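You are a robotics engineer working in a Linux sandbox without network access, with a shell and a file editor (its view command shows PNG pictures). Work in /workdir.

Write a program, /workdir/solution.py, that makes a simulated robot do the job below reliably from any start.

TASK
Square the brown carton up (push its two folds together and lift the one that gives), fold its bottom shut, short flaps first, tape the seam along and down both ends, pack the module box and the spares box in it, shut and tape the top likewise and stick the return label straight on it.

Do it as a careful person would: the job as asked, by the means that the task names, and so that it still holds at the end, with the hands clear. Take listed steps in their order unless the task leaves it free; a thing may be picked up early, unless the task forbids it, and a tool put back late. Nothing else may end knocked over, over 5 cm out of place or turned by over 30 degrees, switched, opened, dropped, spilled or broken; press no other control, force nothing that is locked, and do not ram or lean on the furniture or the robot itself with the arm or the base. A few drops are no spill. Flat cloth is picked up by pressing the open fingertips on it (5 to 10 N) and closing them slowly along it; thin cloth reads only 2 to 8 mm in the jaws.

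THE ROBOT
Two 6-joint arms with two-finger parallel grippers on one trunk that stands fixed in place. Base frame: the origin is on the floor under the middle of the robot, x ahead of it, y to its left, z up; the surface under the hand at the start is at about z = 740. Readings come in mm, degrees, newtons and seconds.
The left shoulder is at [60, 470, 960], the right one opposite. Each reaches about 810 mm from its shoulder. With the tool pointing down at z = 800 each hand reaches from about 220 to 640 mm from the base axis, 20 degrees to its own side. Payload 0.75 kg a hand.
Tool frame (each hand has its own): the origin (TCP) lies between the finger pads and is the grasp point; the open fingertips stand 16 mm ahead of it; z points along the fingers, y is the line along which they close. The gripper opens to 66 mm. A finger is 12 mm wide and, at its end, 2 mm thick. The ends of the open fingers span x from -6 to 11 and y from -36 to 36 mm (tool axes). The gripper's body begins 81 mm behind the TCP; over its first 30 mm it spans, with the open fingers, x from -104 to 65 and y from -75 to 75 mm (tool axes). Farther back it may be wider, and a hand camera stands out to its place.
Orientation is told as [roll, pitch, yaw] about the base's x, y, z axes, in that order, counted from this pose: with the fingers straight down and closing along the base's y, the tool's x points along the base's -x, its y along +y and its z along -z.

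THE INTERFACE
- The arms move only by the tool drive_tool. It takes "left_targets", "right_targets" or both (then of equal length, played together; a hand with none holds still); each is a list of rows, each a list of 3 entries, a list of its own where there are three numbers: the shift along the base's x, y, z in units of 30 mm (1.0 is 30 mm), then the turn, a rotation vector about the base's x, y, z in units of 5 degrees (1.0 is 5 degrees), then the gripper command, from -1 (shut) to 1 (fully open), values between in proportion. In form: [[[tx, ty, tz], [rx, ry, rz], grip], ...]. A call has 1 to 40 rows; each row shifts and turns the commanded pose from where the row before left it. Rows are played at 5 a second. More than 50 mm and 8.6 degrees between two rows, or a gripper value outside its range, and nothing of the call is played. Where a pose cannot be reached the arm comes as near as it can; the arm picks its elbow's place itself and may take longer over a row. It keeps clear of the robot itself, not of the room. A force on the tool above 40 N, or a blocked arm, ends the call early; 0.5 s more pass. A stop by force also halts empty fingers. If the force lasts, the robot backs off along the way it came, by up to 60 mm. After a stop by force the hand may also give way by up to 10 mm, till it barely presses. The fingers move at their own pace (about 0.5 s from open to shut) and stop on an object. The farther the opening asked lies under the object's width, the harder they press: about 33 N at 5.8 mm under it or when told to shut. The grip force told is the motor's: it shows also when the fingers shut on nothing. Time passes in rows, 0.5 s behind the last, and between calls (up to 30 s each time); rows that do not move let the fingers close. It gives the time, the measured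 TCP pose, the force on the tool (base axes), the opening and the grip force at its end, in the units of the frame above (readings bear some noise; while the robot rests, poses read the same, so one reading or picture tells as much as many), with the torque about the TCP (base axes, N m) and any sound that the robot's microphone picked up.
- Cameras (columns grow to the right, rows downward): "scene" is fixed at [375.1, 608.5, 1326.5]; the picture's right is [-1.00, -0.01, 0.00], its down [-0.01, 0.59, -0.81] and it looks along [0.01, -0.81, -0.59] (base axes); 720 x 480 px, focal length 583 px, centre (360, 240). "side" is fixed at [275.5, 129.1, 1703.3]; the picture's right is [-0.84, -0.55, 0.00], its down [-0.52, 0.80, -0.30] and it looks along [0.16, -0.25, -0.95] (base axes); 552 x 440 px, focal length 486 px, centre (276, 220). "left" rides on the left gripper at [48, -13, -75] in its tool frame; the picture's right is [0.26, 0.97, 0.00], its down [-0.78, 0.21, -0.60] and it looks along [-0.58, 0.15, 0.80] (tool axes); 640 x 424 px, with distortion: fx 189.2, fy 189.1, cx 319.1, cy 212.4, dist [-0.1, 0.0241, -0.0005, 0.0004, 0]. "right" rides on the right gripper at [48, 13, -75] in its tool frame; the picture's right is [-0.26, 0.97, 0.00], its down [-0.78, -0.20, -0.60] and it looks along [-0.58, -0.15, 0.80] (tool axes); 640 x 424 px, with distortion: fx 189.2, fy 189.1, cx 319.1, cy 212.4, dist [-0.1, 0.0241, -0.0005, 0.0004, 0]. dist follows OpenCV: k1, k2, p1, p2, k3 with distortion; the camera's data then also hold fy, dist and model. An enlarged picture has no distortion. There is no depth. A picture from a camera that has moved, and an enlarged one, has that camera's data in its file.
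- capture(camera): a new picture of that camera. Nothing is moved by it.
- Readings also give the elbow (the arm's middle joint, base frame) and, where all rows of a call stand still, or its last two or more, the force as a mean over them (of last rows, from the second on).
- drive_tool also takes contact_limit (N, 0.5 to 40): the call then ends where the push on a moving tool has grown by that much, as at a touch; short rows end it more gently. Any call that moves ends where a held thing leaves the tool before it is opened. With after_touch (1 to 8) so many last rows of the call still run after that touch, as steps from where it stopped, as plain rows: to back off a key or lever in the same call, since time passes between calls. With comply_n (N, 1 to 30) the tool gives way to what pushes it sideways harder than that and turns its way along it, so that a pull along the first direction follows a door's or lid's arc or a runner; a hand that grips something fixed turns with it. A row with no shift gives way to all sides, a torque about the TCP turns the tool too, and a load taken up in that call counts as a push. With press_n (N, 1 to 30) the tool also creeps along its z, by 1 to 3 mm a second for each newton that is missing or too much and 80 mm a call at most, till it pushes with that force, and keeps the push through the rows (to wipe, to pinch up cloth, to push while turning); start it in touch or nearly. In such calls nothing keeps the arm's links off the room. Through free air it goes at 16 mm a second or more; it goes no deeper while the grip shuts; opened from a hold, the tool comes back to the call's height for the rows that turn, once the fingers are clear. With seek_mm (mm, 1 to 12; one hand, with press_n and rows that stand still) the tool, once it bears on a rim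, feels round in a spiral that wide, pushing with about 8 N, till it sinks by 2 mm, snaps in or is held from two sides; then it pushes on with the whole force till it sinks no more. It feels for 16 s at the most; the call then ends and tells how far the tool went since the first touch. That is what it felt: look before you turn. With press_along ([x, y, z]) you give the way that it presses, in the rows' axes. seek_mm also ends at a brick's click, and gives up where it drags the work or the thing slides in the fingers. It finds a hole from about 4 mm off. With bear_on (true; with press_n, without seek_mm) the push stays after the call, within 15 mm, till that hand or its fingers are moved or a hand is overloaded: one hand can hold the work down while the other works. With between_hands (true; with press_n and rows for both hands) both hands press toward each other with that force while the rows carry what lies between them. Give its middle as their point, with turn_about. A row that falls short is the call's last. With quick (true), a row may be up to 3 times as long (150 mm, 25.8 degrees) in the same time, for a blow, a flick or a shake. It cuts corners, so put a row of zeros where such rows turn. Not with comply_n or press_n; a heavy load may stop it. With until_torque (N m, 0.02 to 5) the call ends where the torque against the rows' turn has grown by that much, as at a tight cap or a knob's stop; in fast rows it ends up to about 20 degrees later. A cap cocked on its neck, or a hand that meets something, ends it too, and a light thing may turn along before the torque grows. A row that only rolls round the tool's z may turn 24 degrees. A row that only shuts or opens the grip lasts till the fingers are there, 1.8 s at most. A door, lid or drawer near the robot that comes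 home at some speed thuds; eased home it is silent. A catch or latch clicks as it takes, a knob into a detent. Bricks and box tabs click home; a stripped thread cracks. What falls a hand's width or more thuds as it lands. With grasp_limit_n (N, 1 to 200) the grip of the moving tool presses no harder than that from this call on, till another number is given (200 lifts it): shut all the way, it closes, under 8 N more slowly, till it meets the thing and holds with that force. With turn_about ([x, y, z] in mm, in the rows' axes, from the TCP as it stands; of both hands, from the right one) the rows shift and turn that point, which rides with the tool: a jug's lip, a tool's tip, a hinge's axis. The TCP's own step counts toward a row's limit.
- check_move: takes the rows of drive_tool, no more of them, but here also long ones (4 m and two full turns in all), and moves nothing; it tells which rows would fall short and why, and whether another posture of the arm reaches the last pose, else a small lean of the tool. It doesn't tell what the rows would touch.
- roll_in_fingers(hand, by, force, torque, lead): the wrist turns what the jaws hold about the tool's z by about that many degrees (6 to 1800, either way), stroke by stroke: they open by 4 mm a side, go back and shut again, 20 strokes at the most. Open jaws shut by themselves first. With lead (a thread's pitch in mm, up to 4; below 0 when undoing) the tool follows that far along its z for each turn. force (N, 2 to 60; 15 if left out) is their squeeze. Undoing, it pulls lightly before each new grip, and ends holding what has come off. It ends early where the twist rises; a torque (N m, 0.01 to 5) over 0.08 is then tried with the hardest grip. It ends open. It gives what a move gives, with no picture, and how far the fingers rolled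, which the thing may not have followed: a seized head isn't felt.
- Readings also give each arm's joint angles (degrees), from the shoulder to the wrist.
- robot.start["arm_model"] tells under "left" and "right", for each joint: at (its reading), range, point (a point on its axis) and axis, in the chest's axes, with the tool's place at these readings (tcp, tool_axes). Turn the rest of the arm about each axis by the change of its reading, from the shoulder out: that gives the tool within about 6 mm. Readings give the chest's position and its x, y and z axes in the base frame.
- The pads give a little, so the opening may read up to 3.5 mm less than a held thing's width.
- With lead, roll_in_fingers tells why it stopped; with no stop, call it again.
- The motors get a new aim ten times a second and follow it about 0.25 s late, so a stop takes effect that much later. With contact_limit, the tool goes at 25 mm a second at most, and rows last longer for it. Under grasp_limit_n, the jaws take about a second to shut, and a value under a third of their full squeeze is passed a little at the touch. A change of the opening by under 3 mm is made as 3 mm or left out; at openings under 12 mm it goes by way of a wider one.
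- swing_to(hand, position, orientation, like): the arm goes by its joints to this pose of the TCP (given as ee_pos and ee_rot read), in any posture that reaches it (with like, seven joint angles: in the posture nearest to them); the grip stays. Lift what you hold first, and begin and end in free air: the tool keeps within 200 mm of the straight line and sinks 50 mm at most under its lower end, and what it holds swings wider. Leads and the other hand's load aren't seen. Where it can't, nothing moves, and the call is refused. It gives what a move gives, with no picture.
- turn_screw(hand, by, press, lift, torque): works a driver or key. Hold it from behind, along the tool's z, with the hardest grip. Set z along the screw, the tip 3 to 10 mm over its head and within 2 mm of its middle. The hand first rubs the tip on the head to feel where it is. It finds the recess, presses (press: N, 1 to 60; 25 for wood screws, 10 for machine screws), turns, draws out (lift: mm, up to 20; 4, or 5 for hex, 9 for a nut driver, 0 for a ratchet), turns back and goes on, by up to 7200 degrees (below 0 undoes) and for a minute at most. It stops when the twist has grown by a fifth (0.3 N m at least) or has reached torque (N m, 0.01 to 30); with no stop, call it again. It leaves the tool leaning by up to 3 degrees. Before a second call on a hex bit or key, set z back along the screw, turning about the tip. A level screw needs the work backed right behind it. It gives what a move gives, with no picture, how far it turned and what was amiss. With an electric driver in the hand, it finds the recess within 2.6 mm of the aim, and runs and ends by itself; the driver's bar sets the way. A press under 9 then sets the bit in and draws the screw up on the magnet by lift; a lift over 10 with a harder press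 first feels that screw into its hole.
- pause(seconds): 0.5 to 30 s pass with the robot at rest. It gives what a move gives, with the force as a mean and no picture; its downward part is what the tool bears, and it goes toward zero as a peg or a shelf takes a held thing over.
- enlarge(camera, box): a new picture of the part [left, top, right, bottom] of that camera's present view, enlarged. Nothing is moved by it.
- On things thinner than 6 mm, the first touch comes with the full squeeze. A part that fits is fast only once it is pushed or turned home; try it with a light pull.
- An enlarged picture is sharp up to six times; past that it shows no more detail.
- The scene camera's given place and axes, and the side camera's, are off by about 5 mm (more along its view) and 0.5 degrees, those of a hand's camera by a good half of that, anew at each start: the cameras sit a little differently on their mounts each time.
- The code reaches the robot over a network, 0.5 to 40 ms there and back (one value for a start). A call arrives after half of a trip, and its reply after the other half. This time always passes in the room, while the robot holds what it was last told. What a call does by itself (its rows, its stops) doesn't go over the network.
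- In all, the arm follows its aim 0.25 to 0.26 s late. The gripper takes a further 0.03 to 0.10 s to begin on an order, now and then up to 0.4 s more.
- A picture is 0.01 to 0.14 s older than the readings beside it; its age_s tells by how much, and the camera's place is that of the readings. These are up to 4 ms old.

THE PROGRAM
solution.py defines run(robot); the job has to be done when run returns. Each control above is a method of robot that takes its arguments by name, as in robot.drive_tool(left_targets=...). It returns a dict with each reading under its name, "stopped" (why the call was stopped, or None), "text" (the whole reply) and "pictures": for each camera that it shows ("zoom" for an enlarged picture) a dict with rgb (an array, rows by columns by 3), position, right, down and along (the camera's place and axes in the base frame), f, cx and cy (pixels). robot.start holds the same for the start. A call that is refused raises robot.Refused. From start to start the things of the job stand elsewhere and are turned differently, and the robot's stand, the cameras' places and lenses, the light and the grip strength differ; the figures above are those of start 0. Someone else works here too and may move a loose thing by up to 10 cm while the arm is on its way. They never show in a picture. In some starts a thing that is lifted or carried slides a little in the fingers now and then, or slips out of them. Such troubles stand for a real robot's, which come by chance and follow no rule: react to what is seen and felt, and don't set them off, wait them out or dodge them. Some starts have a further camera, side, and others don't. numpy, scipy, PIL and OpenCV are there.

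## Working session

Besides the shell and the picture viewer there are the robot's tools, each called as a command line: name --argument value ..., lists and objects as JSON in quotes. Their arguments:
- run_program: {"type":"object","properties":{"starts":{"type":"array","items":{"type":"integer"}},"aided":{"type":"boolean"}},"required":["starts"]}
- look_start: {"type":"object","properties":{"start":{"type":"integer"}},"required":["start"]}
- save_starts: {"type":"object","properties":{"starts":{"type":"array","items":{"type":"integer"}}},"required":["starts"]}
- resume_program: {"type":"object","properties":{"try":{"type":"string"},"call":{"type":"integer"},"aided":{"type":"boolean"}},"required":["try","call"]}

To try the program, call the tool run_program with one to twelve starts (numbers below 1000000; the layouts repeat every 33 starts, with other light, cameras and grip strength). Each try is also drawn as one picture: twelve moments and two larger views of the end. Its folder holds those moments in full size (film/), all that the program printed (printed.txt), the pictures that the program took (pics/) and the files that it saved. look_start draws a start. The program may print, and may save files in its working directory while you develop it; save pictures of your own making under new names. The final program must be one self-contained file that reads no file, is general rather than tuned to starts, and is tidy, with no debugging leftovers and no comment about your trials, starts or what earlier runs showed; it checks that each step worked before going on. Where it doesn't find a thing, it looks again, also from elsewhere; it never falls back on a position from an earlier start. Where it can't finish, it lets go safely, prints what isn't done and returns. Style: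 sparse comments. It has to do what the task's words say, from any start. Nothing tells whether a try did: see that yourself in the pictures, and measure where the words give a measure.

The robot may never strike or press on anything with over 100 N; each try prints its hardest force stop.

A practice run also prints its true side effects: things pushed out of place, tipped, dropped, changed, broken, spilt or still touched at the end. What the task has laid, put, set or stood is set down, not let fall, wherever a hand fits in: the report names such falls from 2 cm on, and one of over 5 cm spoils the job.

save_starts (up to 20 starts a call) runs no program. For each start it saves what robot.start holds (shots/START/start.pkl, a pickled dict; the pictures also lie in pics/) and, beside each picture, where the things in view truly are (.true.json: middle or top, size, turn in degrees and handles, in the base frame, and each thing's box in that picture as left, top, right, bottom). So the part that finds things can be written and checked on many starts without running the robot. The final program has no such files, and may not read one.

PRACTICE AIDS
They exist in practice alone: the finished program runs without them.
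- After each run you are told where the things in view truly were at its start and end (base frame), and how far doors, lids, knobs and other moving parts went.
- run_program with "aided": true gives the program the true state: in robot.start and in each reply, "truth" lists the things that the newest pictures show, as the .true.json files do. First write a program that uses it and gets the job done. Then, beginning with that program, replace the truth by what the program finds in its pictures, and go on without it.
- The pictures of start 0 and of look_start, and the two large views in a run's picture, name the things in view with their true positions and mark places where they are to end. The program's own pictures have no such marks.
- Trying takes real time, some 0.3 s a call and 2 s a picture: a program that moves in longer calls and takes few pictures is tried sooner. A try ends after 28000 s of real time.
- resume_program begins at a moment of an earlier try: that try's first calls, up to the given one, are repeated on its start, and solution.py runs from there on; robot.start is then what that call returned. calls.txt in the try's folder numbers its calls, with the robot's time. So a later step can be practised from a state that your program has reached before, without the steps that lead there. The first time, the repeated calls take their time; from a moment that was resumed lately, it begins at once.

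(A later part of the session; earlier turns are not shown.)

run_program --starts '[270,239,240,242,244,245,246,247,248,249]'

```text
start 270: the program ran to its end; ended at 1219 s after 677 calls; force stops 0; side effects: none; picture: runs/154_start270/film.png
truly, at the start (base frame, mm): brown carton middle [412.0, -171.0, 742.0], turned -133.0 degrees; module box middle [279.0, 4.0, 755.0], turned 14.0 degrees; brown carton inside top [382.0, -142.0, 813.0], turned -133.0 degrees; spares box middle [323.0, 116.0, 756.0], turned 84.0 degrees; return label middle [462.0, 28.0, 815.0], turned -81.0 degrees; brown carton left wall middle [433.0, -149.0, 748.0], turned to 2.0 degrees (shut 90.0, open 0.0); brown carton front top flap middle [473.0, -229.0, 742.0], turned to 0.0 degrees (shut 90.0, open 0.0); brown carton left top flap middle [491.0, -204.0, 748.0], turned to 0.0 degrees (shut 90.0, open 0.0); brown carton back wall middle [316.0, -273.0, 751.0], turned to 178.0 degrees (shut 90.0, open 0.0); brown carton back top flap middle [377.0, -330.0, 751.0], turned to 0.0 degrees (shut 90.0, open 0.0); label feeder middle [494.0, 33.0, 777.0], turned -81.0 degrees; brown carton left bottom flap middle [375.0, -94.0, 748.0], turned to 0.0 degrees (shut 90.0, open 0.0); brown carton front bottom flap middle [351.0, -113.0, 742.0], turned to 0.0 degrees (shut 90.0, open 0.0); brown carton right wall middle [295.0, -295.0, 744.0], turned to 2.0 degrees (shut 90.0, open 0.0); brown carton right top flap middle [353.0, -349.0, 744.0], turned to -0.0 degrees (shut 90.0, open 0.0); brown carton back bottom flap middle [255.0, -215.0, 751.0], turned to 0.0 degrees (shut 90.0, open 0.0)
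truly, at the end (base frame, mm): brown carton middle [426.0, -125.0, 790.0], turned -47.0 degrees; module box middle [372.0, -177.0, 762.0], turned -47.0 degrees; brown carton inside top [374.0, -174.0, 748.0], turned -47.0 degrees; spares box middle [372.0, -175.0, 793.0], turned 133.0 degrees; return label middle [352.0, -195.0, 840.0], turned -137.0 degrees; brown carton left top flap middle [328.0, -126.0, 834.0], turned to 89.9 degrees (shut 90.0, open 0.0); brown carton back top flap middle [347.0, -199.0, 838.0], turned to 90.2 degrees (shut 90.0, open 0.0); brown carton front top flap middle [400.0, -150.0, 838.0], turned to 90.2 degrees (shut 90.0, open 0.0); brown carton left wall middle [304.0, -100.0, 790.0], turned to 90.2 degrees (shut 90.0, open 0.0); brown carton back wall middle [321.0, -223.0, 790.0], turned to 89.8 degrees (shut 90.0, open 0.0); brown carton right top flap middle [419.0, -222.0, 834.0], turned to 89.9 degrees (shut 90.0, open 0.0); brown carton left bottom flap middle [328.0, -126.0, 745.0], turned to 89.7 degrees (shut 90.0, open 0.0); brown carton right wall middle [444.0, -248.0, 790.0], turned to 90.2 degrees (shut 90.0, open 0.0); brown carton back bottom flap middle [347.0, -199.0, 742.0], turned to 90.0 degrees (shut 90.0, open 0.0); brown carton front bottom flap middle [400.0, -150.0, 742.0], turned to 90.0 degrees (shut 90.0, open 0.0); label feeder middle [494.0, 33.0, 777.0], turned -81.0 degrees
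truly, parts that move: brown carton left wall turns from 90 (shut) to 0 (open) degrees: 2 at the start, 2 to 135 on the way, 90.2 at the end; brown carton front top flap turns from 90 (shut) to 0 (open) degrees: 0 at the start, -56.7 to 90.4 on the way, 90.2 at the end; brown carton left top flap turns from 90 (shut) to 0 (open) degrees: 0 at the start, 0 to 109.1 on the way, 89.9 at the end; brown carton back wall turns from 90 (shut) to 0 (open) degrees: 178 at the start, 45 to 178 on the way, 89.8 at the end; brown carton back top flap turns from 90 (shut) to 0 (open) degrees: 0 at the start, -58.3 to 90.4 on the way, 90.2 at the end; brown carton left bottom flap turns from 90 (shut) to 0 (open) degrees: 0 at the start, 0 to 109.8 on the way, 89.7 at the end; brown carton front bottom flap turns from 90 (shut) to 0 (open) degrees: 0 at the start, -0.1 to 90.4 on the way, 90 at the end; brown carton right wall turns from 90 (shut) to 0 (open) degrees: 2 at the start, 2 to 135 on the way, 90.2 at the end

start 239: the program ran to its end; ended at 1375 s after 755 calls; force stops 0; side effects: none; picture: runs/154_start239/film.png
truly, at the start (base frame, mm): brown carton middle [463.0, -96.0, 742.0], turned -76.0 degrees; module box middle [403.0, 92.0, 755.0], turned -2.0 degrees; brown carton inside top [422.0, -106.0, 813.0], turned -76.0 degrees; spares box middle [447.0, 308.0, 756.0], turned -97.0 degrees; return label middle [637.0, 142.0, 815.0], turned -61.0 degrees; brown carton left bottom flap middle [378.0, -86.0, 748.0], turned to 0.0 degrees (shut 90.0, open 0.0); brown carton front bottom flap middle [382.0, -116.0, 742.0], turned to 0.0 degrees (shut 90.0, open 0.0); brown carton left wall middle [456.0, -66.0, 748.0], turned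 to 2.0 degrees (shut 90.0, open 0.0); brown carton back bottom flap middle [415.0, -252.0, 751.0], turned to 0.0 degrees (shut 90.0, open 0.0); brown carton right bottom flap middle [426.0, -280.0, 744.0], turned to -0.0 degrees (shut 90.0, open 0.0); brown carton back wall middle [497.0, -231.0, 751.0], turned to 178.0 degrees (shut 90.0, open 0.0); power socket middle [425.0, 410.0, 749.0], turned 3.0 degrees; brown carton left top flap middle [533.0, -47.0, 748.0], turned to 0.0 degrees (shut 90.0, open 0.0); brown carton front top flap middle [544.0, -75.0, 742.0], turned to 0.0 degrees (shut 90.0, open 0.0); brown carton right wall middle [504.0, -261.0, 744.0], turned to 2.0 degrees (shut 90.0, open 0.0); guide pin middle [490.0, 410.0, 753.0], turned -87.0 degrees
truly, at the end (base frame, mm): brown carton middle [477.0, -117.0, 790.0], turned -45.0 degrees; module box middle [422.0, -169.0, 762.0], turned 134.0 degrees; brown carton inside top [425.0, -168.0, 748.0], turned -45.0 degrees; spares box middle [421.0, -170.0, 793.0], turned -45.0 degrees; return label middle [399.0, -187.0, 840.0], turned -135.0 degrees; brown carton left top flap middle [378.0, -120.0, 834.0], turned to 89.8 degrees (shut 90.0, open 0.0); brown carton back top flap middle [398.0, -192.0, 838.0], turned to 90.1 degrees (shut 90.0, open 0.0); brown carton front top flap middle [451.0, -142.0, 838.0], turned to 90.1 degrees (shut 90.0, open 0.0); brown carton left wall middle [353.0, -95.0, 790.0], turned to 90.6 degrees (shut 90.0, open 0.0); brown carton back wall middle [373.0, -217.0, 790.0], turned to 89.4 degrees (shut 90.0, open 0.0); brown carton right top flap middle [472.0, -214.0, 834.0], turned to 89.8 degrees (shut 90.0, open 0.0); brown carton left bottom flap middle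 [378.0, -120.0, 745.0], turned to 89.7 degrees (shut 90.0, open 0.0); brown carton right wall middle [496.0, -240.0, 790.0], turned to 90.6 degrees (shut 90.0, open 0.0); brown carton back bottom flap middle [398.0, -192.0, 742.0], turned to 90.0 degrees (shut 90.0, open 0.0); brown carton front bottom flap middle [451.0, -142.0, 742.0], turned to 90.0 degrees (shut 90.0, open 0.0); blue tape gun middle [520.0, -419.0, 769.0], turned 24.0 degrees
truly, parts that move: brown carton left bottom flap turns from 90 (shut) to 0 (open) degrees: 0 at the start, 0 to 107.6 on the way, 89.7 at the end; brown carton front bottom flap turns from 90 (shut) to 0 (open) degrees: 0 at the start, -0.2 to 90.4 on the way, 90 at the end; brown carton left wall turns from 90 (shut) to 0 (open) degrees: 2 at the start, 2 to 135 on the way, 90.6 at the end; brown carton back bottom flap turns from 90 (shut) to 0 (open) degrees: 0 at the start, 0 to 90.4 on the way, 90 at the end; brown carton right bottom flap turns from 90 (shut) to 0 (open) degrees: -0 at the start, -0 to 106.8 on the way, 89.7 at the end; brown carton back wall turns from 90 (shut) to 0 (open) degrees: 178 at the start, 45 to 178 on the way, 89.4 at the end; brown carton left top flap turns from 90 (shut) to 0 (open) degrees: 0 at the start, 0 to 99.6 on the way, 89.8 at the end; brown carton front top flap turns from 90 (shut) to 0 (open) degrees: 0 at the start, -57.9 to 90.4 on the way, 90.1 at the end
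Trouble with shutting and taping its top: the tape has not run from end to end

start 240: the program ran to its end; ended at 1200 s after 649 calls; force stops 0; side effects: none; picture: runs/154_start240/film.png
truly, at the start (base frame, mm): brown carton middle [501.0, -86.0, 742.0], turned -98.0 degrees; module box middle [478.0, 174.0, 755.0], turned 91.0 degrees; brown carton inside top [459.0, -80.0, 813.0], turned -98.0 degrees; spares box middle [302.0, 105.0, 756.0], turned -154.0 degrees; return label middle [566.0, 118.0, 815.0], turned -102.0 degrees; brown carton back bottom flap middle [399.0, -213.0, 751.0], turned to 0.0 degrees (shut 90.0, open 0.0); brown carton right bottom flap middle [399.0, -243.0, 744.0], turned to -0.0 degrees (shut 90.0, open 0.0); brown carton back wall middle [482.0, -224.0, 751.0], turned to 178.0 degrees (shut 90.0, open 0.0); brown carton right wall middle [478.0, -254.0, 744.0], turned to 2.0 degrees (shut 90.0, open 0.0); brown carton front bottom flap middle [418.0, -74.0, 742.0], turned to 0.0 degrees (shut 90.0, open 0.0); brown carton left bottom flap middle [426.0, -45.0, 748.0], turned to 0.0 degrees (shut 90.0, open 0.0); brown carton left wall middle [505.0, -56.0, 748.0], turned to 2.0 degrees (shut 90.0, open 0.0); brown carton back top flap middle [565.0, -235.0, 751.0], turned to 0.0 degrees (shut 90.0, open 0.0); brown carton right top flap middle [557.0, -265.0, 744.0], turned to -0.0 degrees (shut 90.0, open 0.0); brown carton front top flap middle [584.0, -97.0, 742.0], turned to 0.0 degrees (shut 90.0, open 0.0); brown carton left top flap middle [584.0, -66.0, 748.0], turned to 0.0 degrees (shut 90.0, open 0.0)
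truly, at the end (base frame, mm): brown carton middle [460.0, -117.0, 790.0], turned -46.0 degrees; module box middle [407.0, -167.0, 762.0], turned 134.0 degrees; brown carton inside top [409.0, -167.0, 748.0], turned -46.0 degrees; spares box middle [409.0, -170.0, 793.0], turned 134.0 degrees; return label middle [382.0, -188.0, 840.0], turned -136.0 degrees; brown carton left top flap middle [361.0, -119.0, 834.0], turned to 89.9 degrees (shut 90.0, open 0.0); brown carton back top flap middle [381.0, -190.0, 838.0], turned to 90.3 degrees (shut 90.0, open 0.0); brown carton front top flap middle [434.0, -142.0, 838.0], turned to 90.2 degrees (shut 90.0, open 0.0); brown carton left wall middle [337.0, -93.0, 790.0], turned to 90.9 degrees (shut 90.0, open 0.0); brown carton back wall middle [355.0, -215.0, 790.0], turned to 89.1 degrees (shut 90.0, open 0.0); brown carton right top flap middle [454.0, -213.0, 834.0], turned to 89.9 degrees (shut 90.0, open 0.0); brown carton left bottom flap middle [361.0, -119.0, 745.0], turned to 89.7 degrees (shut 90.0, open 0.0); brown carton right wall middle [478.0, -240.0, 790.0], turned to 90.9 degrees (shut 90.0, open 0.0); brown carton back bottom flap middle [381.0, -190.0, 742.0], turned to 90.0 degrees (shut 90.0, open 0.0); brown carton front bottom flap middle [434.0, -142.0, 742.0], turned to 90.0 degrees (shut 90.0, open 0.0); blue tape gun middle [470.0, -471.0, 769.0], turned -10.0 degrees
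truly, parts that move: brown carton back bottom flap turns from 90 (shut) to 0 (open) degrees: 0 at the start, 0 to 90.4 on the way, 90 at the end; brown carton right bottom flap turns from 90 (shut) to 0 (open) degrees: -0 at the start, -0 to 108.3 on the way, 89.7 at the end; brown carton back wall turns from 90 (shut) to 0 (open) degrees: 178 at the start, 45 to 178 on the way, 89.1 at the end; brown carton right wall turns from 90 (shut) to 0 (open) degrees: 2 at the start, 2 to 135 on the way, 90.9 at the end; brown carton front bottom flap turns from 90 (shut) to 0 (open) degrees: 0 at the start, 0 to 90.4 on the way, 90 at the end; brown carton left bottom flap turns from 90 (shut) to 0 (open) degrees: 0 at the start, 0 to 108.9 on the way, 89.7 at the end; brown carton left wall turns from 90 (shut) to 0 (open) degrees: 2 at the start, 2 to 135 on the way, 90.9 at the end; brown carton back top flap turns from 90 (shut) to 0 (open) degrees: 0 at the start, -58.7 to 90.4 on the way, 90.3 at the end

start 242: the program ran to its end; ended at 1235 s after 690 calls; force stops 1, the hardest at 46 N; side effects: none; picture: runs/154_start242/film.png
truly, at the start (base frame, mm): brown carton middle [365.0, -53.0, 742.0], turned -112.0 degrees; module box middle [317.0, 171.0, 755.0], turned -43.0 degrees; brown carton inside top [326.0, -37.0, 813.0], turned -112.0 degrees; spares box middle [332.0, 355.0, 756.0], turned -7.0 degrees; return label middle [472.0, 250.0, 815.0], turned -82.0 degrees; brown carton left bottom flap middle [302.0, 5.0, 748.0], turned to 0.0 degrees (shut 90.0, open 0.0); brown carton front bottom flap middle [287.0, -21.0, 742.0], turned to 0.0 degrees (shut 90.0, open 0.0); brown carton left wall middle [376.0, -25.0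, 748.0], turned to 2.0 degrees (shut 90.0, open 0.0); label feeder middle [505.0, 255.0, 777.0], turned -82.0 degrees; brown carton back bottom flap middle [235.0, -151.0, 751.0], turned to 0.0 degrees (shut 90.0, open 0.0); brown carton back wall middle [313.0, -182.0, 751.0], turned to 178.0 degrees (shut 90.0, open 0.0); brown carton left top flap middle [451.0, -55.0, 748.0], turned to 0.0 degrees (shut 90.0, open 0.0); brown carton front top flap middle [443.0, -84.0, 742.0], turned to 0.0 degrees (shut 90.0, open 0.0); brown carton back top flap middle [391.0, -214.0, 751.0], turned to 0.0 degrees (shut 90.0, open 0.0); guide pin middle [390.0, 460.0, 753.0], turned -87.0 degrees; power socket middle [325.0, 460.0, 749.0], turned 3.0 degrees
truly, at the end (base frame, mm): brown carton middle [436.0, -117.0, 790.0], turned -46.0 degrees; module box middle [380.0, -166.0, 762.0], turned -46.0 degrees; brown carton inside top [385.0, -167.0, 748.0], turned -46.0 degrees; spares box middle [380.0, -165.0, 793.0], turned -47.0 degrees; return label middle [359.0, -183.0, 840.0], turned -135.0 degrees; brown carton left top flap middle [336.0, -119.0, 834.0], turned to 89.9 degrees (shut 90.0, open 0.0); brown carton back top flap middle [356.0, -189.0, 838.0], turned to 90.3 degrees (shut 90.0, open 0.0); brown carton front top flap middle [411.0, -142.0, 838.0], turned to 90.2 degrees (shut 90.0, open 0.0); brown carton left wall middle [312.0, -93.0, 790.0], turned to 91.5 degrees (shut 90.0, open 0.0); brown carton back wall middle [331.0, -214.0, 790.0], turned to 88.5 degrees (shut 90.0, open 0.0); brown carton right top flap middle [431.0, -212.0, 834.0], turned to 89.9 degrees (shut 90.0, open 0.0); brown carton left bottom flap middle [336.0, -119.0, 745.0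], turned to 89.7 degrees (shut 90.0, open 0.0); brown carton right wall middle [455.0, -238.0, 790.0], turned to 91.5 degrees (shut 90.0, open 0.0); brown carton back bottom flap middle [356.0, -189.0, 742.0], turned to 90.0 degrees (shut 90.0, open 0.0); brown carton front bottom flap middle [411.0, -142.0, 742.0], turned to 90.0 degrees (shut 90.0, open 0.0); blue tape gun middle [532.0, -410.0, 769.0], turned -3.0 degrees
truly, parts that move: brown carton left bottom flap turns from 90 (shut) to 0 (open) degrees: 0 at the start, 0 to 109.1 on the way, 89.7 at the end; brown carton front bottom flap turns from 90 (shut) to 0 (open) degrees: 0 at the start, -0.1 to 90.4 on the way, 90 at the end; brown carton left wall turns from 90 (shut) to 0 (open) degrees: 2 at the start, 2 to 135 on the way, 91.5 at the end; brown carton back bottom flap turns from 90 (shut) to 0 (open) degrees: 0 at the start, 0 to 90.4 on the way, 90 at the end; brown carton back wall turns from 90 (shut) to 0 (open) degrees: 178 at the start, 45 to 178 on the way, 88.5 at the end; brown carton left top flap turns from 90 (shut) to 0 (open) degrees: 0 at the start, 0 to 108.9 on the way, 89.9 at the end; brown carton front top flap turns from 90 (shut) to 0 (open) degrees: 0 at the start, -57.5 to 90.4 on the way, 90.2 at the end; brown carton back top flap turns from 90 (shut) to 0 (open) degrees: 0 at the start, -59 to 90.4 on the way, 90.3 at the end
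Trouble with squaring the carton up: stopped in row 2 (right hand): the force on the tool passed its limit at 46 N (the readings are from after the stop); the commanded pose is now the measured one
Trouble with packing the spares box: the spares box has moved

start 244: the program ran to its end; ended at 1358 s after 768 calls; force stops 0; side effects: none; picture: runs/154_start244/film.png
truly, at the start (base frame, mm): brown carton middle [341.0, -153.0, 742.0], turned -52.0 degrees; module box middle [291.0, 62.0, 755.0], turned 133.0 degrees; brown carton inside top [308.0, -179.0, 813.0], turned -52.0 degrees; spares box middle [351.0, 232.0, 756.0], turned -97.0 degrees; return label middle [503.0, 104.0, 815.0], turned -78.0 degrees; brown carton back wall middle [427.0, -263.0, 751.0], turned to 178.0 degrees (shut 90.0, open 0.0); brown carton back bottom flap middle [361.0, -314.0, 751.0], turned to 0.0 degrees (shut 90.0, open 0.0); brown carton back top flap middle [493.0, -211.0, 751.0], turned to 0.0 degrees (shut 90.0, open 0.0); brown carton right top flap middle [509.0, -237.0, 744.0], turned to -0.0 degrees (shut 90.0, open 0.0); label feeder middle [535.0, 111.0, 777.0], turned -78.0 degrees; leaflet middle [680.0, -232.0, 873.0], turned -92.0 degrees; blue tape gun middle [385.0, -473.0, 769.0], turned 0.0 degrees; brown carton left top flap middle [385.0, -80.0, 748.0], turned to 0.0 degrees (shut 90.0, open 0.0); brown carton front bottom flap middle [275.0, -204.0, 742.0], turned to 0.0 degrees (shut 90.0, open 0.0); brown carton left wall middle [322.0, -129.0, 748.0], turned to 2.0 degrees (shut 90.0, open 0.0); brown carton front top flap middle [407.0, -101.0, 742.0], turned to 0.0 degrees (shut 90.0, open 0.0)
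truly, at the end (base frame, mm): brown carton middle [433.0, -114.0, 790.0], turned -46.0 degrees; module box middle [381.0, -163.0, 762.0], turned 134.0 degrees; brown carton inside top [381.0, -163.0, 748.0], turned -46.0 degrees; spares box middle [381.0, -162.0, 793.0], turned -46.0 degrees; return label middle [356.0, -186.0, 840.0], turned -137.0 degrees; brown carton back top flap middle [354.0, -188.0, 838.0], turned to 90.3 degrees (shut 90.0, open 0.0); brown carton left top flap middle [335.0, -115.0, 834.0], turned to 89.9 degrees (shut 90.0, open 0.0); brown carton front top flap middle [407.0, -138.0, 838.0], turned to 90.2 degrees (shut 90.0, open 0.0); brown carton right top flap middle [427.0, -211.0, 834.0], turned to 89.9 degrees (shut 90.0, open 0.0); brown carton back wall middle [328.0, -212.0, 790.0], turned to 89.8 degrees (shut 90.0, open 0.0); brown carton left wall middle [310.0, -89.0, 790.0], turned to 90.2 degrees (shut 90.0, open 0.0); blue tape gun middle [387.0, -473.0, 769.0], turned -1.0 degrees; brown carton right wall middle [451.0, -237.0, 790.0], turned to 90.2 degrees (shut 90.0, open 0.0); brown carton back bottom flap middle [354.0, -188.0, 742.0], turned to 90.0 degrees (shut 90.0, open 0.0); brown carton left bottom flap middle [335.0, -115.0, 745.0], turned to 89.7 degrees (shut 90.0, open 0.0); brown carton front bottom flap middle [407.0, -138.0, 742.0], turned to 90.0 degrees (shut 90.0, open 0.0)
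truly, parts that move: brown carton back wall turns from 90 (shut) to 0 (open) degrees: 178 at the start, 45 to 178 on the way, 89.8 at the end; brown carton back bottom flap turns from 90 (shut) to 0 (open) degrees: 0 at the start, 0 to 90.4 on the way, 90 at the end; brown carton back top flap turns from 90 (shut) to 0 (open) degrees: 0 at the start, -58.9 to 90.4 on the way, 90.3 at the end; brown carton right top flap turns from 90 (shut) to 0 (open) degrees: -0 at the start, -0.1 to 103.4 on the way, 89.9 at the end; brown carton left top flap turns from 90 (shut) to 0 (open) degrees: 0 at the start, -1.5 to 107.5 on the way, 89.9 at the end; brown carton front bottom flap turns from 90 (shut) to 0 (open) degrees: 0 at the start, 0 to 90.4 on the way, 90 at the end; brown carton left wall turns from 90 (shut) to 0 (open) degrees: 2 at the start, 2 to 135 on the way, 90.2 at the end; brown carton front top flap turns from 90 (shut) to 0 (open) degrees: 0 at the start, -57 to 90.4 on the way, 90.2 at the end
Trouble with shutting and taping its bottom: stopped in row 6 (right hand): the held thing left the tool; the commanded pose is now the measured one

start 245: the program ran to its end; ended at 1314 s after 720 calls; force stops 0; side effects: none; picture: runs/154_start245/film.png
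truly, at the start (base frame, mm): module box middle [405.0, 75.0, 755.0], turned -4.0 degrees; brown carton inside top [455.0, -80.0, 813.0], turned -97.0 degrees; spares box middle [330.0, 221.0, 756.0], turned 124.0 degrees; return label middle [472.0, 193.0, 815.0], turned -95.0 degrees; label feeder middle [505.0, 190.0, 777.0], turned -95.0 degrees; brown carton left bottom flap middle [421.0, -45.0, 748.0], turned to 0.0 degrees (shut 90.0, open 0.0); brown carton left wall middle [500.0, -55.0, 748.0], turned to 2.0 degrees (shut 90.0, open 0.0); brown carton front bottom flap middle [413.0, -75.0, 742.0], turned to 0.0 degrees (shut 90.0, open 0.0); power socket middle [375.0, 410.0, 749.0], turned 3.0 degrees; guide pin middle [440.0, 410.0, 753.0], turned -87.0 degrees; brown carton back bottom flap middle [396.0, -213.0, 751.0], turned to 0.0 degrees (shut 90.0, open 0.0); guide pin middle [500.0, 410.0, 753.0], turned -95.0 degrees; brown carton right bottom flap middle [396.0, -244.0, 744.0], turned to -0.0 degrees (shut 90.0, open 0.0); brown carton left top flap middle [580.0, -66.0, 748.0], turned to 0.0 degrees (shut 90.0, open 0.0); capacitor middle [370.0, 465.0, 753.0], turned -95.0 degrees; magnet foot middle [435.0, 465.0, 750.0], turned -88.0 degrees
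truly, at the end (base frame, mm): brown carton middle [469.0, -120.0, 790.0], turned -48.0 degrees; module box middle [414.0, -168.0, 762.0], turned 132.0 degrees; brown carton inside top [416.0, -168.0, 748.0], turned -48.0 degrees; spares box middle [410.0, -167.0, 793.0], turned 131.0 degrees; return label middle [389.0, -186.0, 840.0], turned -138.0 degrees; brown carton back top flap middle [387.0, -190.0, 838.0], turned to 90.3 degrees (shut 90.0, open 0.0); brown carton left top flap middle [370.0, -118.0, 834.0], turned to 89.9 degrees (shut 90.0, open 0.0); brown carton front top flap middle [442.0, -144.0, 838.0], turned to 90.2 degrees (shut 90.0, open 0.0); brown carton right top flap middle [459.0, -216.0, 834.0], turned to 89.9 degrees (shut 90.0, open 0.0); brown carton back wall middle [360.0, -214.0, 790.0], turned to 89.0 degrees (shut 90.0, open 0.0); brown carton left wall middle [346.0, -91.0, 790.0], turned to 91.1 degrees (shut 90.0, open 0.0); brown carton right wall middle [483.0, -243.0, 790.0], turned to 91.1 degrees (shut 90.0, open 0.0); brown carton back bottom flap middle [387.0, -190.0, 742.0], turned to 90.0 degrees (shut 90.0, open 0.0); brown carton left bottom flap middle [370.0, -118.0, 745.0], turned to 89.7 degrees (shut 90.0, open 0.0); brown carton front bottom flap middle [442.0, -144.0, 742.0], turned to 90.0 degrees (shut 90.0, open 0.0); blue tape gun middle [437.0, -425.0, 769.0], turned 10.0 degrees
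truly, parts that move: brown carton left bottom flap turns from 90 (shut) to 0 (open) degrees: 0 at the start, 0 to 107.8 on the way, 89.7 at the end; brown carton left wall turns from 90 (shut) to 0 (open) degrees: 2 at the start, 2 to 135 on the way, 91.1 at the end; brown carton front bottom flap turns from 90 (shut) to 0 (open) degrees: 0 at the start, 0 to 90.4 on the way, 90 at the end; brown carton back bottom flap turns from 90 (shut) to 0 (open) degrees: 0 at the start, 0 to 90.4 on the way, 90 at the end; brown carton right bottom flap turns from 90 (shut) to 0 (open) degrees: -0 at the start, -0 to 107.5 on the way, 89.7 at the end; brown carton left top flap turns from 90 (shut) to 0 (open) degrees: 0 at the start, -1.4 to 109.3 on the way, 89.9 at the end; brown carton back wall turns from 90 (shut) to 0 (open) degrees: 178 at the start, 45 to 178 on the way, 89 at the end; brown carton right wall turns from 90 (shut) to 0 (open) degrees: 2 at the start, 2 to 135 on the way, 91.1 at the end
Trouble with shutting and taping its top: stopped in row 7 (right hand): the held thing left the tool; the commanded pose is now the measured one

start 246: the program ran to its end; ended at 1437 s after 789 calls; force stops 0; side effects: none; picture: runs/154_start246/film.png
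truly, at the start (base frame, mm): brown carton middle [319.0, -3.0, 742.0], turned -101.0 degrees; module box middle [344.0, 173.0, 755.0], turned 1.0 degrees; brown carton inside top [278.0, 5.0, 813.0], turned -101.0 degrees; spares box middle [273.0, 297.0, 756.0], turned 134.0 degrees; return label middle [503.0, 219.0, 815.0], turned -114.0 degrees; brown carton left wall middle [325.0, 26.0, 748.0], turned to 2.0 degrees (shut 90.0, open 0.0); brown carton back wall middle [292.0, -141.0, 751.0], turned to 178.0 degrees (shut 90.0, open 0.0); brown carton left bottom flap middle [247.0, 42.0, 748.0], turned to 0.0 degrees (shut 90.0, open 0.0); brown carton front bottom flap middle [237.0, 13.0, 742.0], turned to 0.0 degrees (shut 90.0, open 0.0); brown carton back bottom flap middle [210.0, -124.0, 751.0], turned to 0.0 degrees (shut 90.0, open 0.0); brown carton left top flap middle [404.0, 11.0, 748.0], turned to 0.0 degrees (shut 90.0, open 0.0); brown carton front top flap middle [402.0, -20.0, 742.0], turned to 0.0 degrees (shut 90.0, open 0.0); brown carton right wall middle [286.0, -170.0, 744.0], turned to 2.0 degrees (shut 90.0, open 0.0); brown carton back top flap middle [374.0, -157.0, 751.0], turned to 0.0 degrees (shut 90.0, open 0.0); brown carton right bottom flap middle [208.0, -155.0, 744.0], turned to -0.0 degrees (shut 90.0, open 0.0); brown carton right top flap middle [365.0, -186.0, 744.0], turned to -0.0 degrees (shut 90.0, open 0.0)
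truly, at the end (base frame, mm): brown carton middle [426.0, -92.0, 790.0], turned -47.0 degrees; module box middle [372.0, -142.0, 762.0], turned -47.0 degrees; brown carton inside top [374.0, -142.0, 748.0], turned -47.0 degrees; spares box middle [371.0, -143.0, 793.0], turned -47.0 degrees; return label middle [348.0, -160.0, 840.0], turned -136.0 degrees; brown carton back top flap middle [345.0, -164.0, 838.0], turned to 90.3 degrees (shut 90.0, open 0.0); brown carton right top flap middle [419.0, -188.0, 834.0], turned to 89.9 degrees (shut 90.0, open 0.0); brown carton front top flap middle [400.0, -117.0, 838.0], turned to 90.2 degrees (shut 90.0, open 0.0); brown carton left top flap middle [326.0, -93.0, 834.0], turned to 89.9 degrees (shut 90.0, open 0.0); brown carton back wall middle [319.0, -188.0, 790.0], turned to 88.3 degrees (shut 90.0, open 0.0); brown carton right wall middle [442.0, -214.0, 790.0], turned to 91.7 degrees (shut 90.0, open 0.0); brown carton left wall middle [302.0, -66.0, 790.0], turned to 91.7 degrees (shut 90.0, open 0.0); brown carton back bottom flap middle [345.0, -164.0, 742.0], turned to 90.0 degrees (shut 90.0, open 0.0); brown carton front bottom flap middle [400.0, -117.0, 742.0], turned to 90.0 degrees (shut 90.0, open 0.0); brown carton left bottom flap middle [326.0, -93.0, 745.0], turned to 89.7 degrees (shut 90.0, open 0.0); blue tape gun middle [398.0, -364.0, 769.0], turned 5.0 degrees
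truly, parts that move: brown carton left wall turns from 90 (shut) to 0 (open) degrees: 2 at the start, 2 to 135 on the way, 91.7 at the end; brown carton back wall turns from 90 (shut) to 0 (open) degrees: 178 at the start, 45 to 178 on the way, 88.3 at the end; brown carton left bottom flap turns from 90 (shut) to 0 (open) degrees: 0 at the start, 0 to 100.1 on the way, 89.7 at the end; brown carton front bottom flap turns from 90 (shut) to 0 (open) degrees: 0 at the start, -1.5 to 90.4 on the way, 90 at the end; brown carton back bottom flap turns from 90 (shut) to 0 (open) degrees: 0 at the start, -1.5 to 90.4 on the way, 90 at the end; brown carton left top flap turns from 90 (shut) to 0 (open) degrees: 0 at the start, 0 to 109 on the way, 89.9 at the end; brown carton front top flap turns from 90 (shut) to 0 (open) degrees: 0 at the start, -56.4 to 90.4 on the way, 90.2 at the end; brown carton right wall turns from 90 (shut) to 0 (open) degrees: 2 at the start, 2 to 135 on the way, 91.7 at the end
Trouble with packing the spares box: the spares box has moved

start 247: the program ran to its end; ended at 1359 s after 766 calls; force stops 0; side effects: none; picture: runs/154_start247/film.png
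truly, at the start (base frame, mm): brown carton middle [432.0, -74.0, 742.0], turned -66.0 degrees; module box middle [306.0, 104.0, 755.0], turned -5.0 degrees; brown carton inside top [393.0, -91.0, 813.0], turned -66.0 degrees; spares box middle [341.0, 197.0, 756.0], turned 5.0 degrees; return label middle [470.0, 124.0, 815.0], turned -86.0 degrees; brown carton back bottom flap middle [413.0, -236.0, 751.0], turned to 0.0 degrees (shut 90.0, open 0.0); brown carton front bottom flap middle [355.0, -108.0, 742.0], turned to 0.0 degrees (shut 90.0, open 0.0); brown carton left bottom flap middle [347.0, -79.0, 748.0], turned to 0.0 degrees (shut 90.0, open 0.0); brown carton right bottom flap middle [429.0, -261.0, 744.0], turned to -0.0 degrees (shut 90.0, open 0.0); brown carton back wall middle [490.0, -201.0, 751.0], turned to 178.0 degrees (shut 90.0, open 0.0); brown carton left wall middle [419.0, -46.0, 748.0], turned to 2.0 degrees (shut 90.0, open 0.0); brown carton right wall middle [502.0, -229.0, 744.0], turned to 2.0 degrees (shut 90.0, open 0.0); label feeder middle [503.0, 126.0, 777.0], turned -86.0 degrees; brown carton back top flap middle [566.0, -166.0, 751.0], turned to 0.0 degrees (shut 90.0, open 0.0); brown carton front top flap middle [508.0, -39.0, 742.0], turned to 0.0 degrees (shut 90.0, open 0.0); brown carton left top flap middle [492.0, -13.0, 748.0], turned to 0.0 degrees (shut 90.0, open 0.0)
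truly, at the end (base frame, mm): brown carton middle [435.0, -126.0, 790.0], turned -47.0 degrees; module box middle [382.0, -175.0, 762.0], turned -48.0 degrees; brown carton inside top [382.0, -175.0, 748.0], turned -47.0 degrees; spares box middle [382.0, -175.0, 793.0], turned 132.0 degrees; return label middle [355.0, -193.0, 840.0], turned -138.0 degrees; brown carton left top flap middle [336.0, -126.0, 834.0], turned to 89.9 degrees (shut 90.0, open 0.0); brown carton back top flap middle [354.0, -198.0, 838.0], turned to 90.3 degrees (shut 90.0, open 0.0); brown carton front top flap middle [409.0, -150.0, 838.0], turned to 90.2 degrees (shut 90.0, open 0.0); brown carton left wall middle [312.0, -99.0, 790.0], turned to 90.8 degrees (shut 90.0, open 0.0); brown carton back wall middle [328.0, -222.0, 790.0], turned to 89.2 degrees (shut 90.0, open 0.0); brown carton right top flap middle [427.0, -222.0, 834.0], turned to 89.9 degrees (shut 90.0, open 0.0); brown carton left bottom flap middle [336.0, -126.0, 745.0], turned to 89.7 degrees (shut 90.0, open 0.0); brown carton right wall middle [450.0, -249.0, 790.0], turned to 90.8 degrees (shut 90.0, open 0.0); brown carton back bottom flap middle [354.0, -198.0, 742.0], turned to 90.0 degrees (shut 90.0, open 0.0); brown carton front bottom flap middle [409.0, -150.0, 742.0], turned to 90.0 degrees (shut 90.0, open 0.0); blue tape gun middle [442.0, -409.0, 769.0], turned 0.0 degrees
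truly, parts that move: brown carton back bottom flap turns from 90 (shut) to 0 (open) degrees: 0 at the start, 0 to 90.4 on the way, 90 at the end; brown carton front bottom flap turns from 90 (shut) to 0 (open) degrees: 0 at the start, 0 to 90.4 on the way, 90 at the end; brown carton left bottom flap turns from 90 (shut) to 0 (open) degrees: 0 at the start, 0 to 104.4 on the way, 89.7 at the end; brown carton right bottom flap turns from 90 (shut) to 0 (open) degrees: -0 at the start, -0 to 108.3 on the way, 89.7 at the end; brown carton back wall turns from 90 (shut) to 0 (open) degrees: 178 at the start, 45 to 178 on the way, 89.2 at the end; brown carton left wall turns from 90 (shut) to 0 (open) degrees: 2 at the start, 2 to 135 on the way, 90.8 at the end; brown carton right wall turns from 90 (shut) to 0 (open) degrees: 2 at the start, 2 to 135 on the way, 90.8 at the end; brown carton back top flap turns from 90 (shut) to 0 (open) degrees: 0 at the start, -58.5 to 90.4 on the way, 90.3 at the end
Trouble with squaring the carton up: stopped in row 6 (left hand): the held thing left the tool; the commanded pose is now the measured one
Trouble with squaring the carton up: the spares box does not come down in its place

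start 248: the program ran to its end; ended at 2203 s after 1130 calls; force stops 1, the hardest at 40 N; side effects: none; picture: runs/154_start248/film.png
truly, at the start (base frame, mm): brown carton middle [433.0, 14.0, 742.0], turned -86.0 degrees; module box middle [448.0, 164.0, 755.0], turned -178.0 degrees; brown carton inside top [391.0, 11.0, 813.0], turned -86.0 degrees; spares box middle [479.0, 275.0, 756.0], turned -153.0 degrees; return label middle [582.0, 251.0, 815.0], turned -87.0 degrees; guide pin middle [440.0, 510.0, 753.0], turned -87.0 degrees; label feeder middle [615.0, 252.0, 777.0], turned -87.0 degrees; guide pin middle [500.0, 510.0, 753.0], turned -95.0 degrees; power socket middle [375.0, 510.0, 749.0], turned 3.0 degrees; brown carton back bottom flap middle [359.0, -132.0, 751.0], turned to 0.0 degrees (shut 90.0, open 0.0); magnet foot middle [435.0, 565.0, 750.0], turned -88.0 degrees; brown carton front bottom flap middle [350.0, 8.0, 742.0], turned to 0.0 degrees (shut 90.0, open 0.0); magnet foot middle [495.0, 565.0, 750.0], turned -86.0 degrees; brown carton left bottom flap middle [352.0, 38.0, 748.0], turned to 0.0 degrees (shut 90.0, open 0.0); capacitor middle [370.0, 565.0, 753.0], turned -95.0 degrees; brown carton right bottom flap middle [365.0, -161.0, 744.0], turned to -0.0 degrees (shut 90.0, open 0.0)
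truly, at the end (base frame, mm): brown carton middle [459.0, -35.0, 790.0], turned -44.0 degrees; module box middle [408.0, -86.0, 762.0], turned -45.0 degrees; brown carton inside top [409.0, -87.0, 748.0], turned -44.0 degrees; spares box middle [408.0, -87.0, 793.0], turned 135.0 degrees; return label middle [384.0, -108.0, 840.0], turned -134.0 degrees; brown carton left top flap middle [360.0, -40.0, 834.0], turned to 89.9 degrees (shut 90.0, open 0.0); brown carton back top flap middle [382.0, -110.0, 838.0], turned to 90.3 degrees (shut 90.0, open 0.0); brown carton front top flap middle [434.0, -61.0, 838.0], turned to 90.2 degrees (shut 90.0, open 0.0); brown carton left wall middle [335.0, -14.0, 790.0], turned to 91.2 degrees (shut 90.0, open 0.0); brown carton back wall middle [357.0, -136.0, 790.0], turned to 88.8 degrees (shut 90.0, open 0.0); brown carton right top flap middle [456.0, -131.0, 834.0], turned to 89.9 degrees (shut 90.0, open 0.0); brown carton left bottom flap middle [360.0, -40.0, 745.0], turned to 89.7 degrees (shut 90.0, open 0.0); brown carton right wall middle [481.0, -157.0, 790.0], turned to 91.2 degrees (shut 90.0, open 0.0); brown carton back bottom flap middle [382.0, -110.0, 742.0], turned to 90.0 degrees (shut 90.0, open 0.0); brown carton front bottom flap middle [434.0, -61.0, 742.0], turned to 90.0 degrees (shut 90.0, open 0.0); blue tape gun middle [439.0, -302.0, 769.0], turned 12.0 degrees
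truly, parts that move: brown carton back bottom flap turns from 90 (shut) to 0 (open) degrees: 0 at the start, 0 to 90.4 on the way, 90 at the end; brown carton front bottom flap turns from 90 (shut) to 0 (open) degrees: 0 at the start, -0.4 to 90.4 on the way, 90 at the end; brown carton left bottom flap turns from 90 (shut) to 0 (open) degrees: 0 at the start, -0.2 to 101.4 on the way, 89.7 at the end; brown carton right bottom flap turns from 90 (shut) to 0 (open) degrees: -0 at the start, -0.3 to 109.6 on the way, 89.7 at the end; brown carton back wall turns from 90 (shut) to 0 (open) degrees: 178 at the start, 45 to 178 on the way, 88.8 at the end; brown carton right top flap turns from 90 (shut) to 0 (open) degrees: -0 at the start, -0 to 106.8 on the way, 89.9 at the end; brown carton back top flap turns from 90 (shut) to 0 (open) degrees: 0 at the start, -58.2 to 90.4 on the way, 90.3 at the end; brown carton left wall turns from 90 (shut) to 0 (open) degrees: 2 at the start, 2 to 135 on the way, 91.2 at the end
Trouble with squaring the carton up: stopped in row 2 (left hand): the force on the tool passed its limit at 40 N (the readings are from after the stop); the commanded pose is now the measured one
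Trouble with shutting and taping its top: the right arm does not reach that far
Trouble with shutting and taping its top: the right arm is at the end of a joint
Trouble with shutting and taping its top: the right arm is at the end of a joint
Trouble with shutting and taping its top: the right arm is at the end of a joint
Trouble with shutting and taping its top: the right arm is at the end of a joint

start 249: the program ran to its end; ended at 1245 s after 689 calls; force stops 0; side effects: none; picture: runs/154_start249/film.png
truly, at the start (base frame, mm): brown carton middle [281.0, -21.0, 742.0], turned -75.0 degrees; module box middle [514.0, 71.0, 755.0], turned -102.0 degrees; brown carton inside top [240.0, -32.0, 813.0], turned -75.0 degrees; spares box middle [283.0, 253.0, 756.0], turned 134.0 degrees; return label middle [413.0, 285.0, 815.0], turned -74.0 degrees; label feeder middle [445.0, 294.0, 777.0], turned -74.0 degrees; guide pin middle [450.0, 510.0, 753.0], turned -95.0 degrees; guide pin middle [390.0, 510.0, 753.0], turned -87.0 degrees; power socket middle [325.0, 510.0, 749.0], turned 3.0 degrees; brown carton left top flap middle [351.0, 28.0, 748.0], turned to 0.0 degrees (shut 90.0, open 0.0); brown carton front top flap middle [362.0, 0.0, 742.0], turned to 0.0 degrees (shut 90.0, open 0.0); brown carton left wall middle [274.0, 8.0, 748.0], turned to 2.0 degrees (shut 90.0, open 0.0); magnet foot middle [445.0, 565.0, 750.0], turned -86.0 degrees; brown carton back top flap middle [397.0, -135.0, 751.0], turned to 0.0 degrees (shut 90.0, open 0.0); magnet foot middle [385.0, 565.0, 750.0], turned -88.0 degrees; brown carton back wall middle [316.0, -156.0, 751.0], turned to 178.0 degrees (shut 90.0, open 0.0)
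truly, at the end (base frame, mm): brown carton middle [428.0, -113.0, 790.0], turned -46.0 degrees; module box middle [379.0, -164.0, 762.0], turned 133.0 degrees; brown carton inside top [376.0, -163.0, 748.0], turned -46.0 degrees; spares box middle [372.0, -159.0, 793.0], turned 134.0 degrees; return label middle [350.0, -182.0, 840.0], turned -136.0 degrees; brown carton front top flap middle [402.0, -138.0, 838.0], turned to 90.2 degrees (shut 90.0, open 0.0); brown carton back top flap middle [349.0, -187.0, 838.0], turned to 90.2 degrees (shut 90.0, open 0.0); brown carton left top flap middle [329.0, -116.0, 834.0], turned to 89.9 degrees (shut 90.0, open 0.0); brown carton right top flap middle [422.0, -210.0, 834.0], turned to 89.9 degrees (shut 90.0, open 0.0); brown carton back wall middle [324.0, -212.0, 790.0], turned to 89.2 degrees (shut 90.0, open 0.0); brown carton left wall middle [304.0, -90.0, 790.0], turned to 90.8 degrees (shut 90.0, open 0.0); brown carton right wall middle [447.0, -236.0, 790.0], turned to 90.8 degrees (shut 90.0, open 0.0); brown carton left bottom flap middle [329.0, -116.0, 745.0], turned to 89.7 degrees (shut 90.0, open 0.0); brown carton back bottom flap middle [349.0, -187.0, 742.0], turned to 90.0 degrees (shut 90.0, open 0.0); blue tape gun middle [464.0, -367.0, 769.0], turned 3.0 degrees; leaflet middle [696.0, -47.0, 873.0], turned -92.0 degrees
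truly, parts that move: brown carton left top flap turns from 90 (shut) to 0 (open) degrees: 0 at the start, -1.9 to 106 on the way, 89.9 at the end; brown carton front top flap turns from 90 (shut) to 0 (open) degrees: 0 at the start, -56.9 to 90.4 on the way, 90.2 at the end; brown carton left wall turns from 90 (shut) to 0 (open) degrees: 2 at the start, 2 to 135 on the way, 90.8 at the end; brown carton back top flap turns from 90 (shut) to 0 (open) degrees: 0 at the start, -58.8 to 90.4 on the way, 90.2 at the end; brown carton back wall turns from 90 (shut) to 0 (open) degrees: 178 at the start, 45 to 178 on the way, 89.2 at the end; brown carton back bottom flap turns from 90 (shut) to 0 (open) degrees: 0 at the start, -0.8 to 90.4 on the way, 90 at the end; brown carton front bottom flap turns from 90 (shut) to 0 (open) degrees: 0 at the start, 0 to 90.4 on the way, 90 at the end; brown carton left bottom flap turns from 90 (shut) to 0 (open) degrees: 0 at the start, 0 to 104.5 on the way, 89.7 at the end
```

```bash
cd /workdir; cat /tmp/end2.py; python3 /tmp/end2.py 154
```

```text
import glob, sys
a = sys.argv[1:]; sys.argv = ['x']
exec(open('/workdir/dev/st.py').read())
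ims = []
for d in sorted(glob.glob(f'/workdir/runs/{a[0]}_start*')):
    fs = sorted(glob.glob(d + '/film/*'))
    im = np.ascontiguousarray(cv2.resize(rgb(fs[-1])[:400, 100:640], (378, 280))); cv2.putText(im, d.split('/')[-1], (5, 20), 0, 0.7, (255, 0, 0), 2); ims.append(im)
sheet(ims, 4)
```

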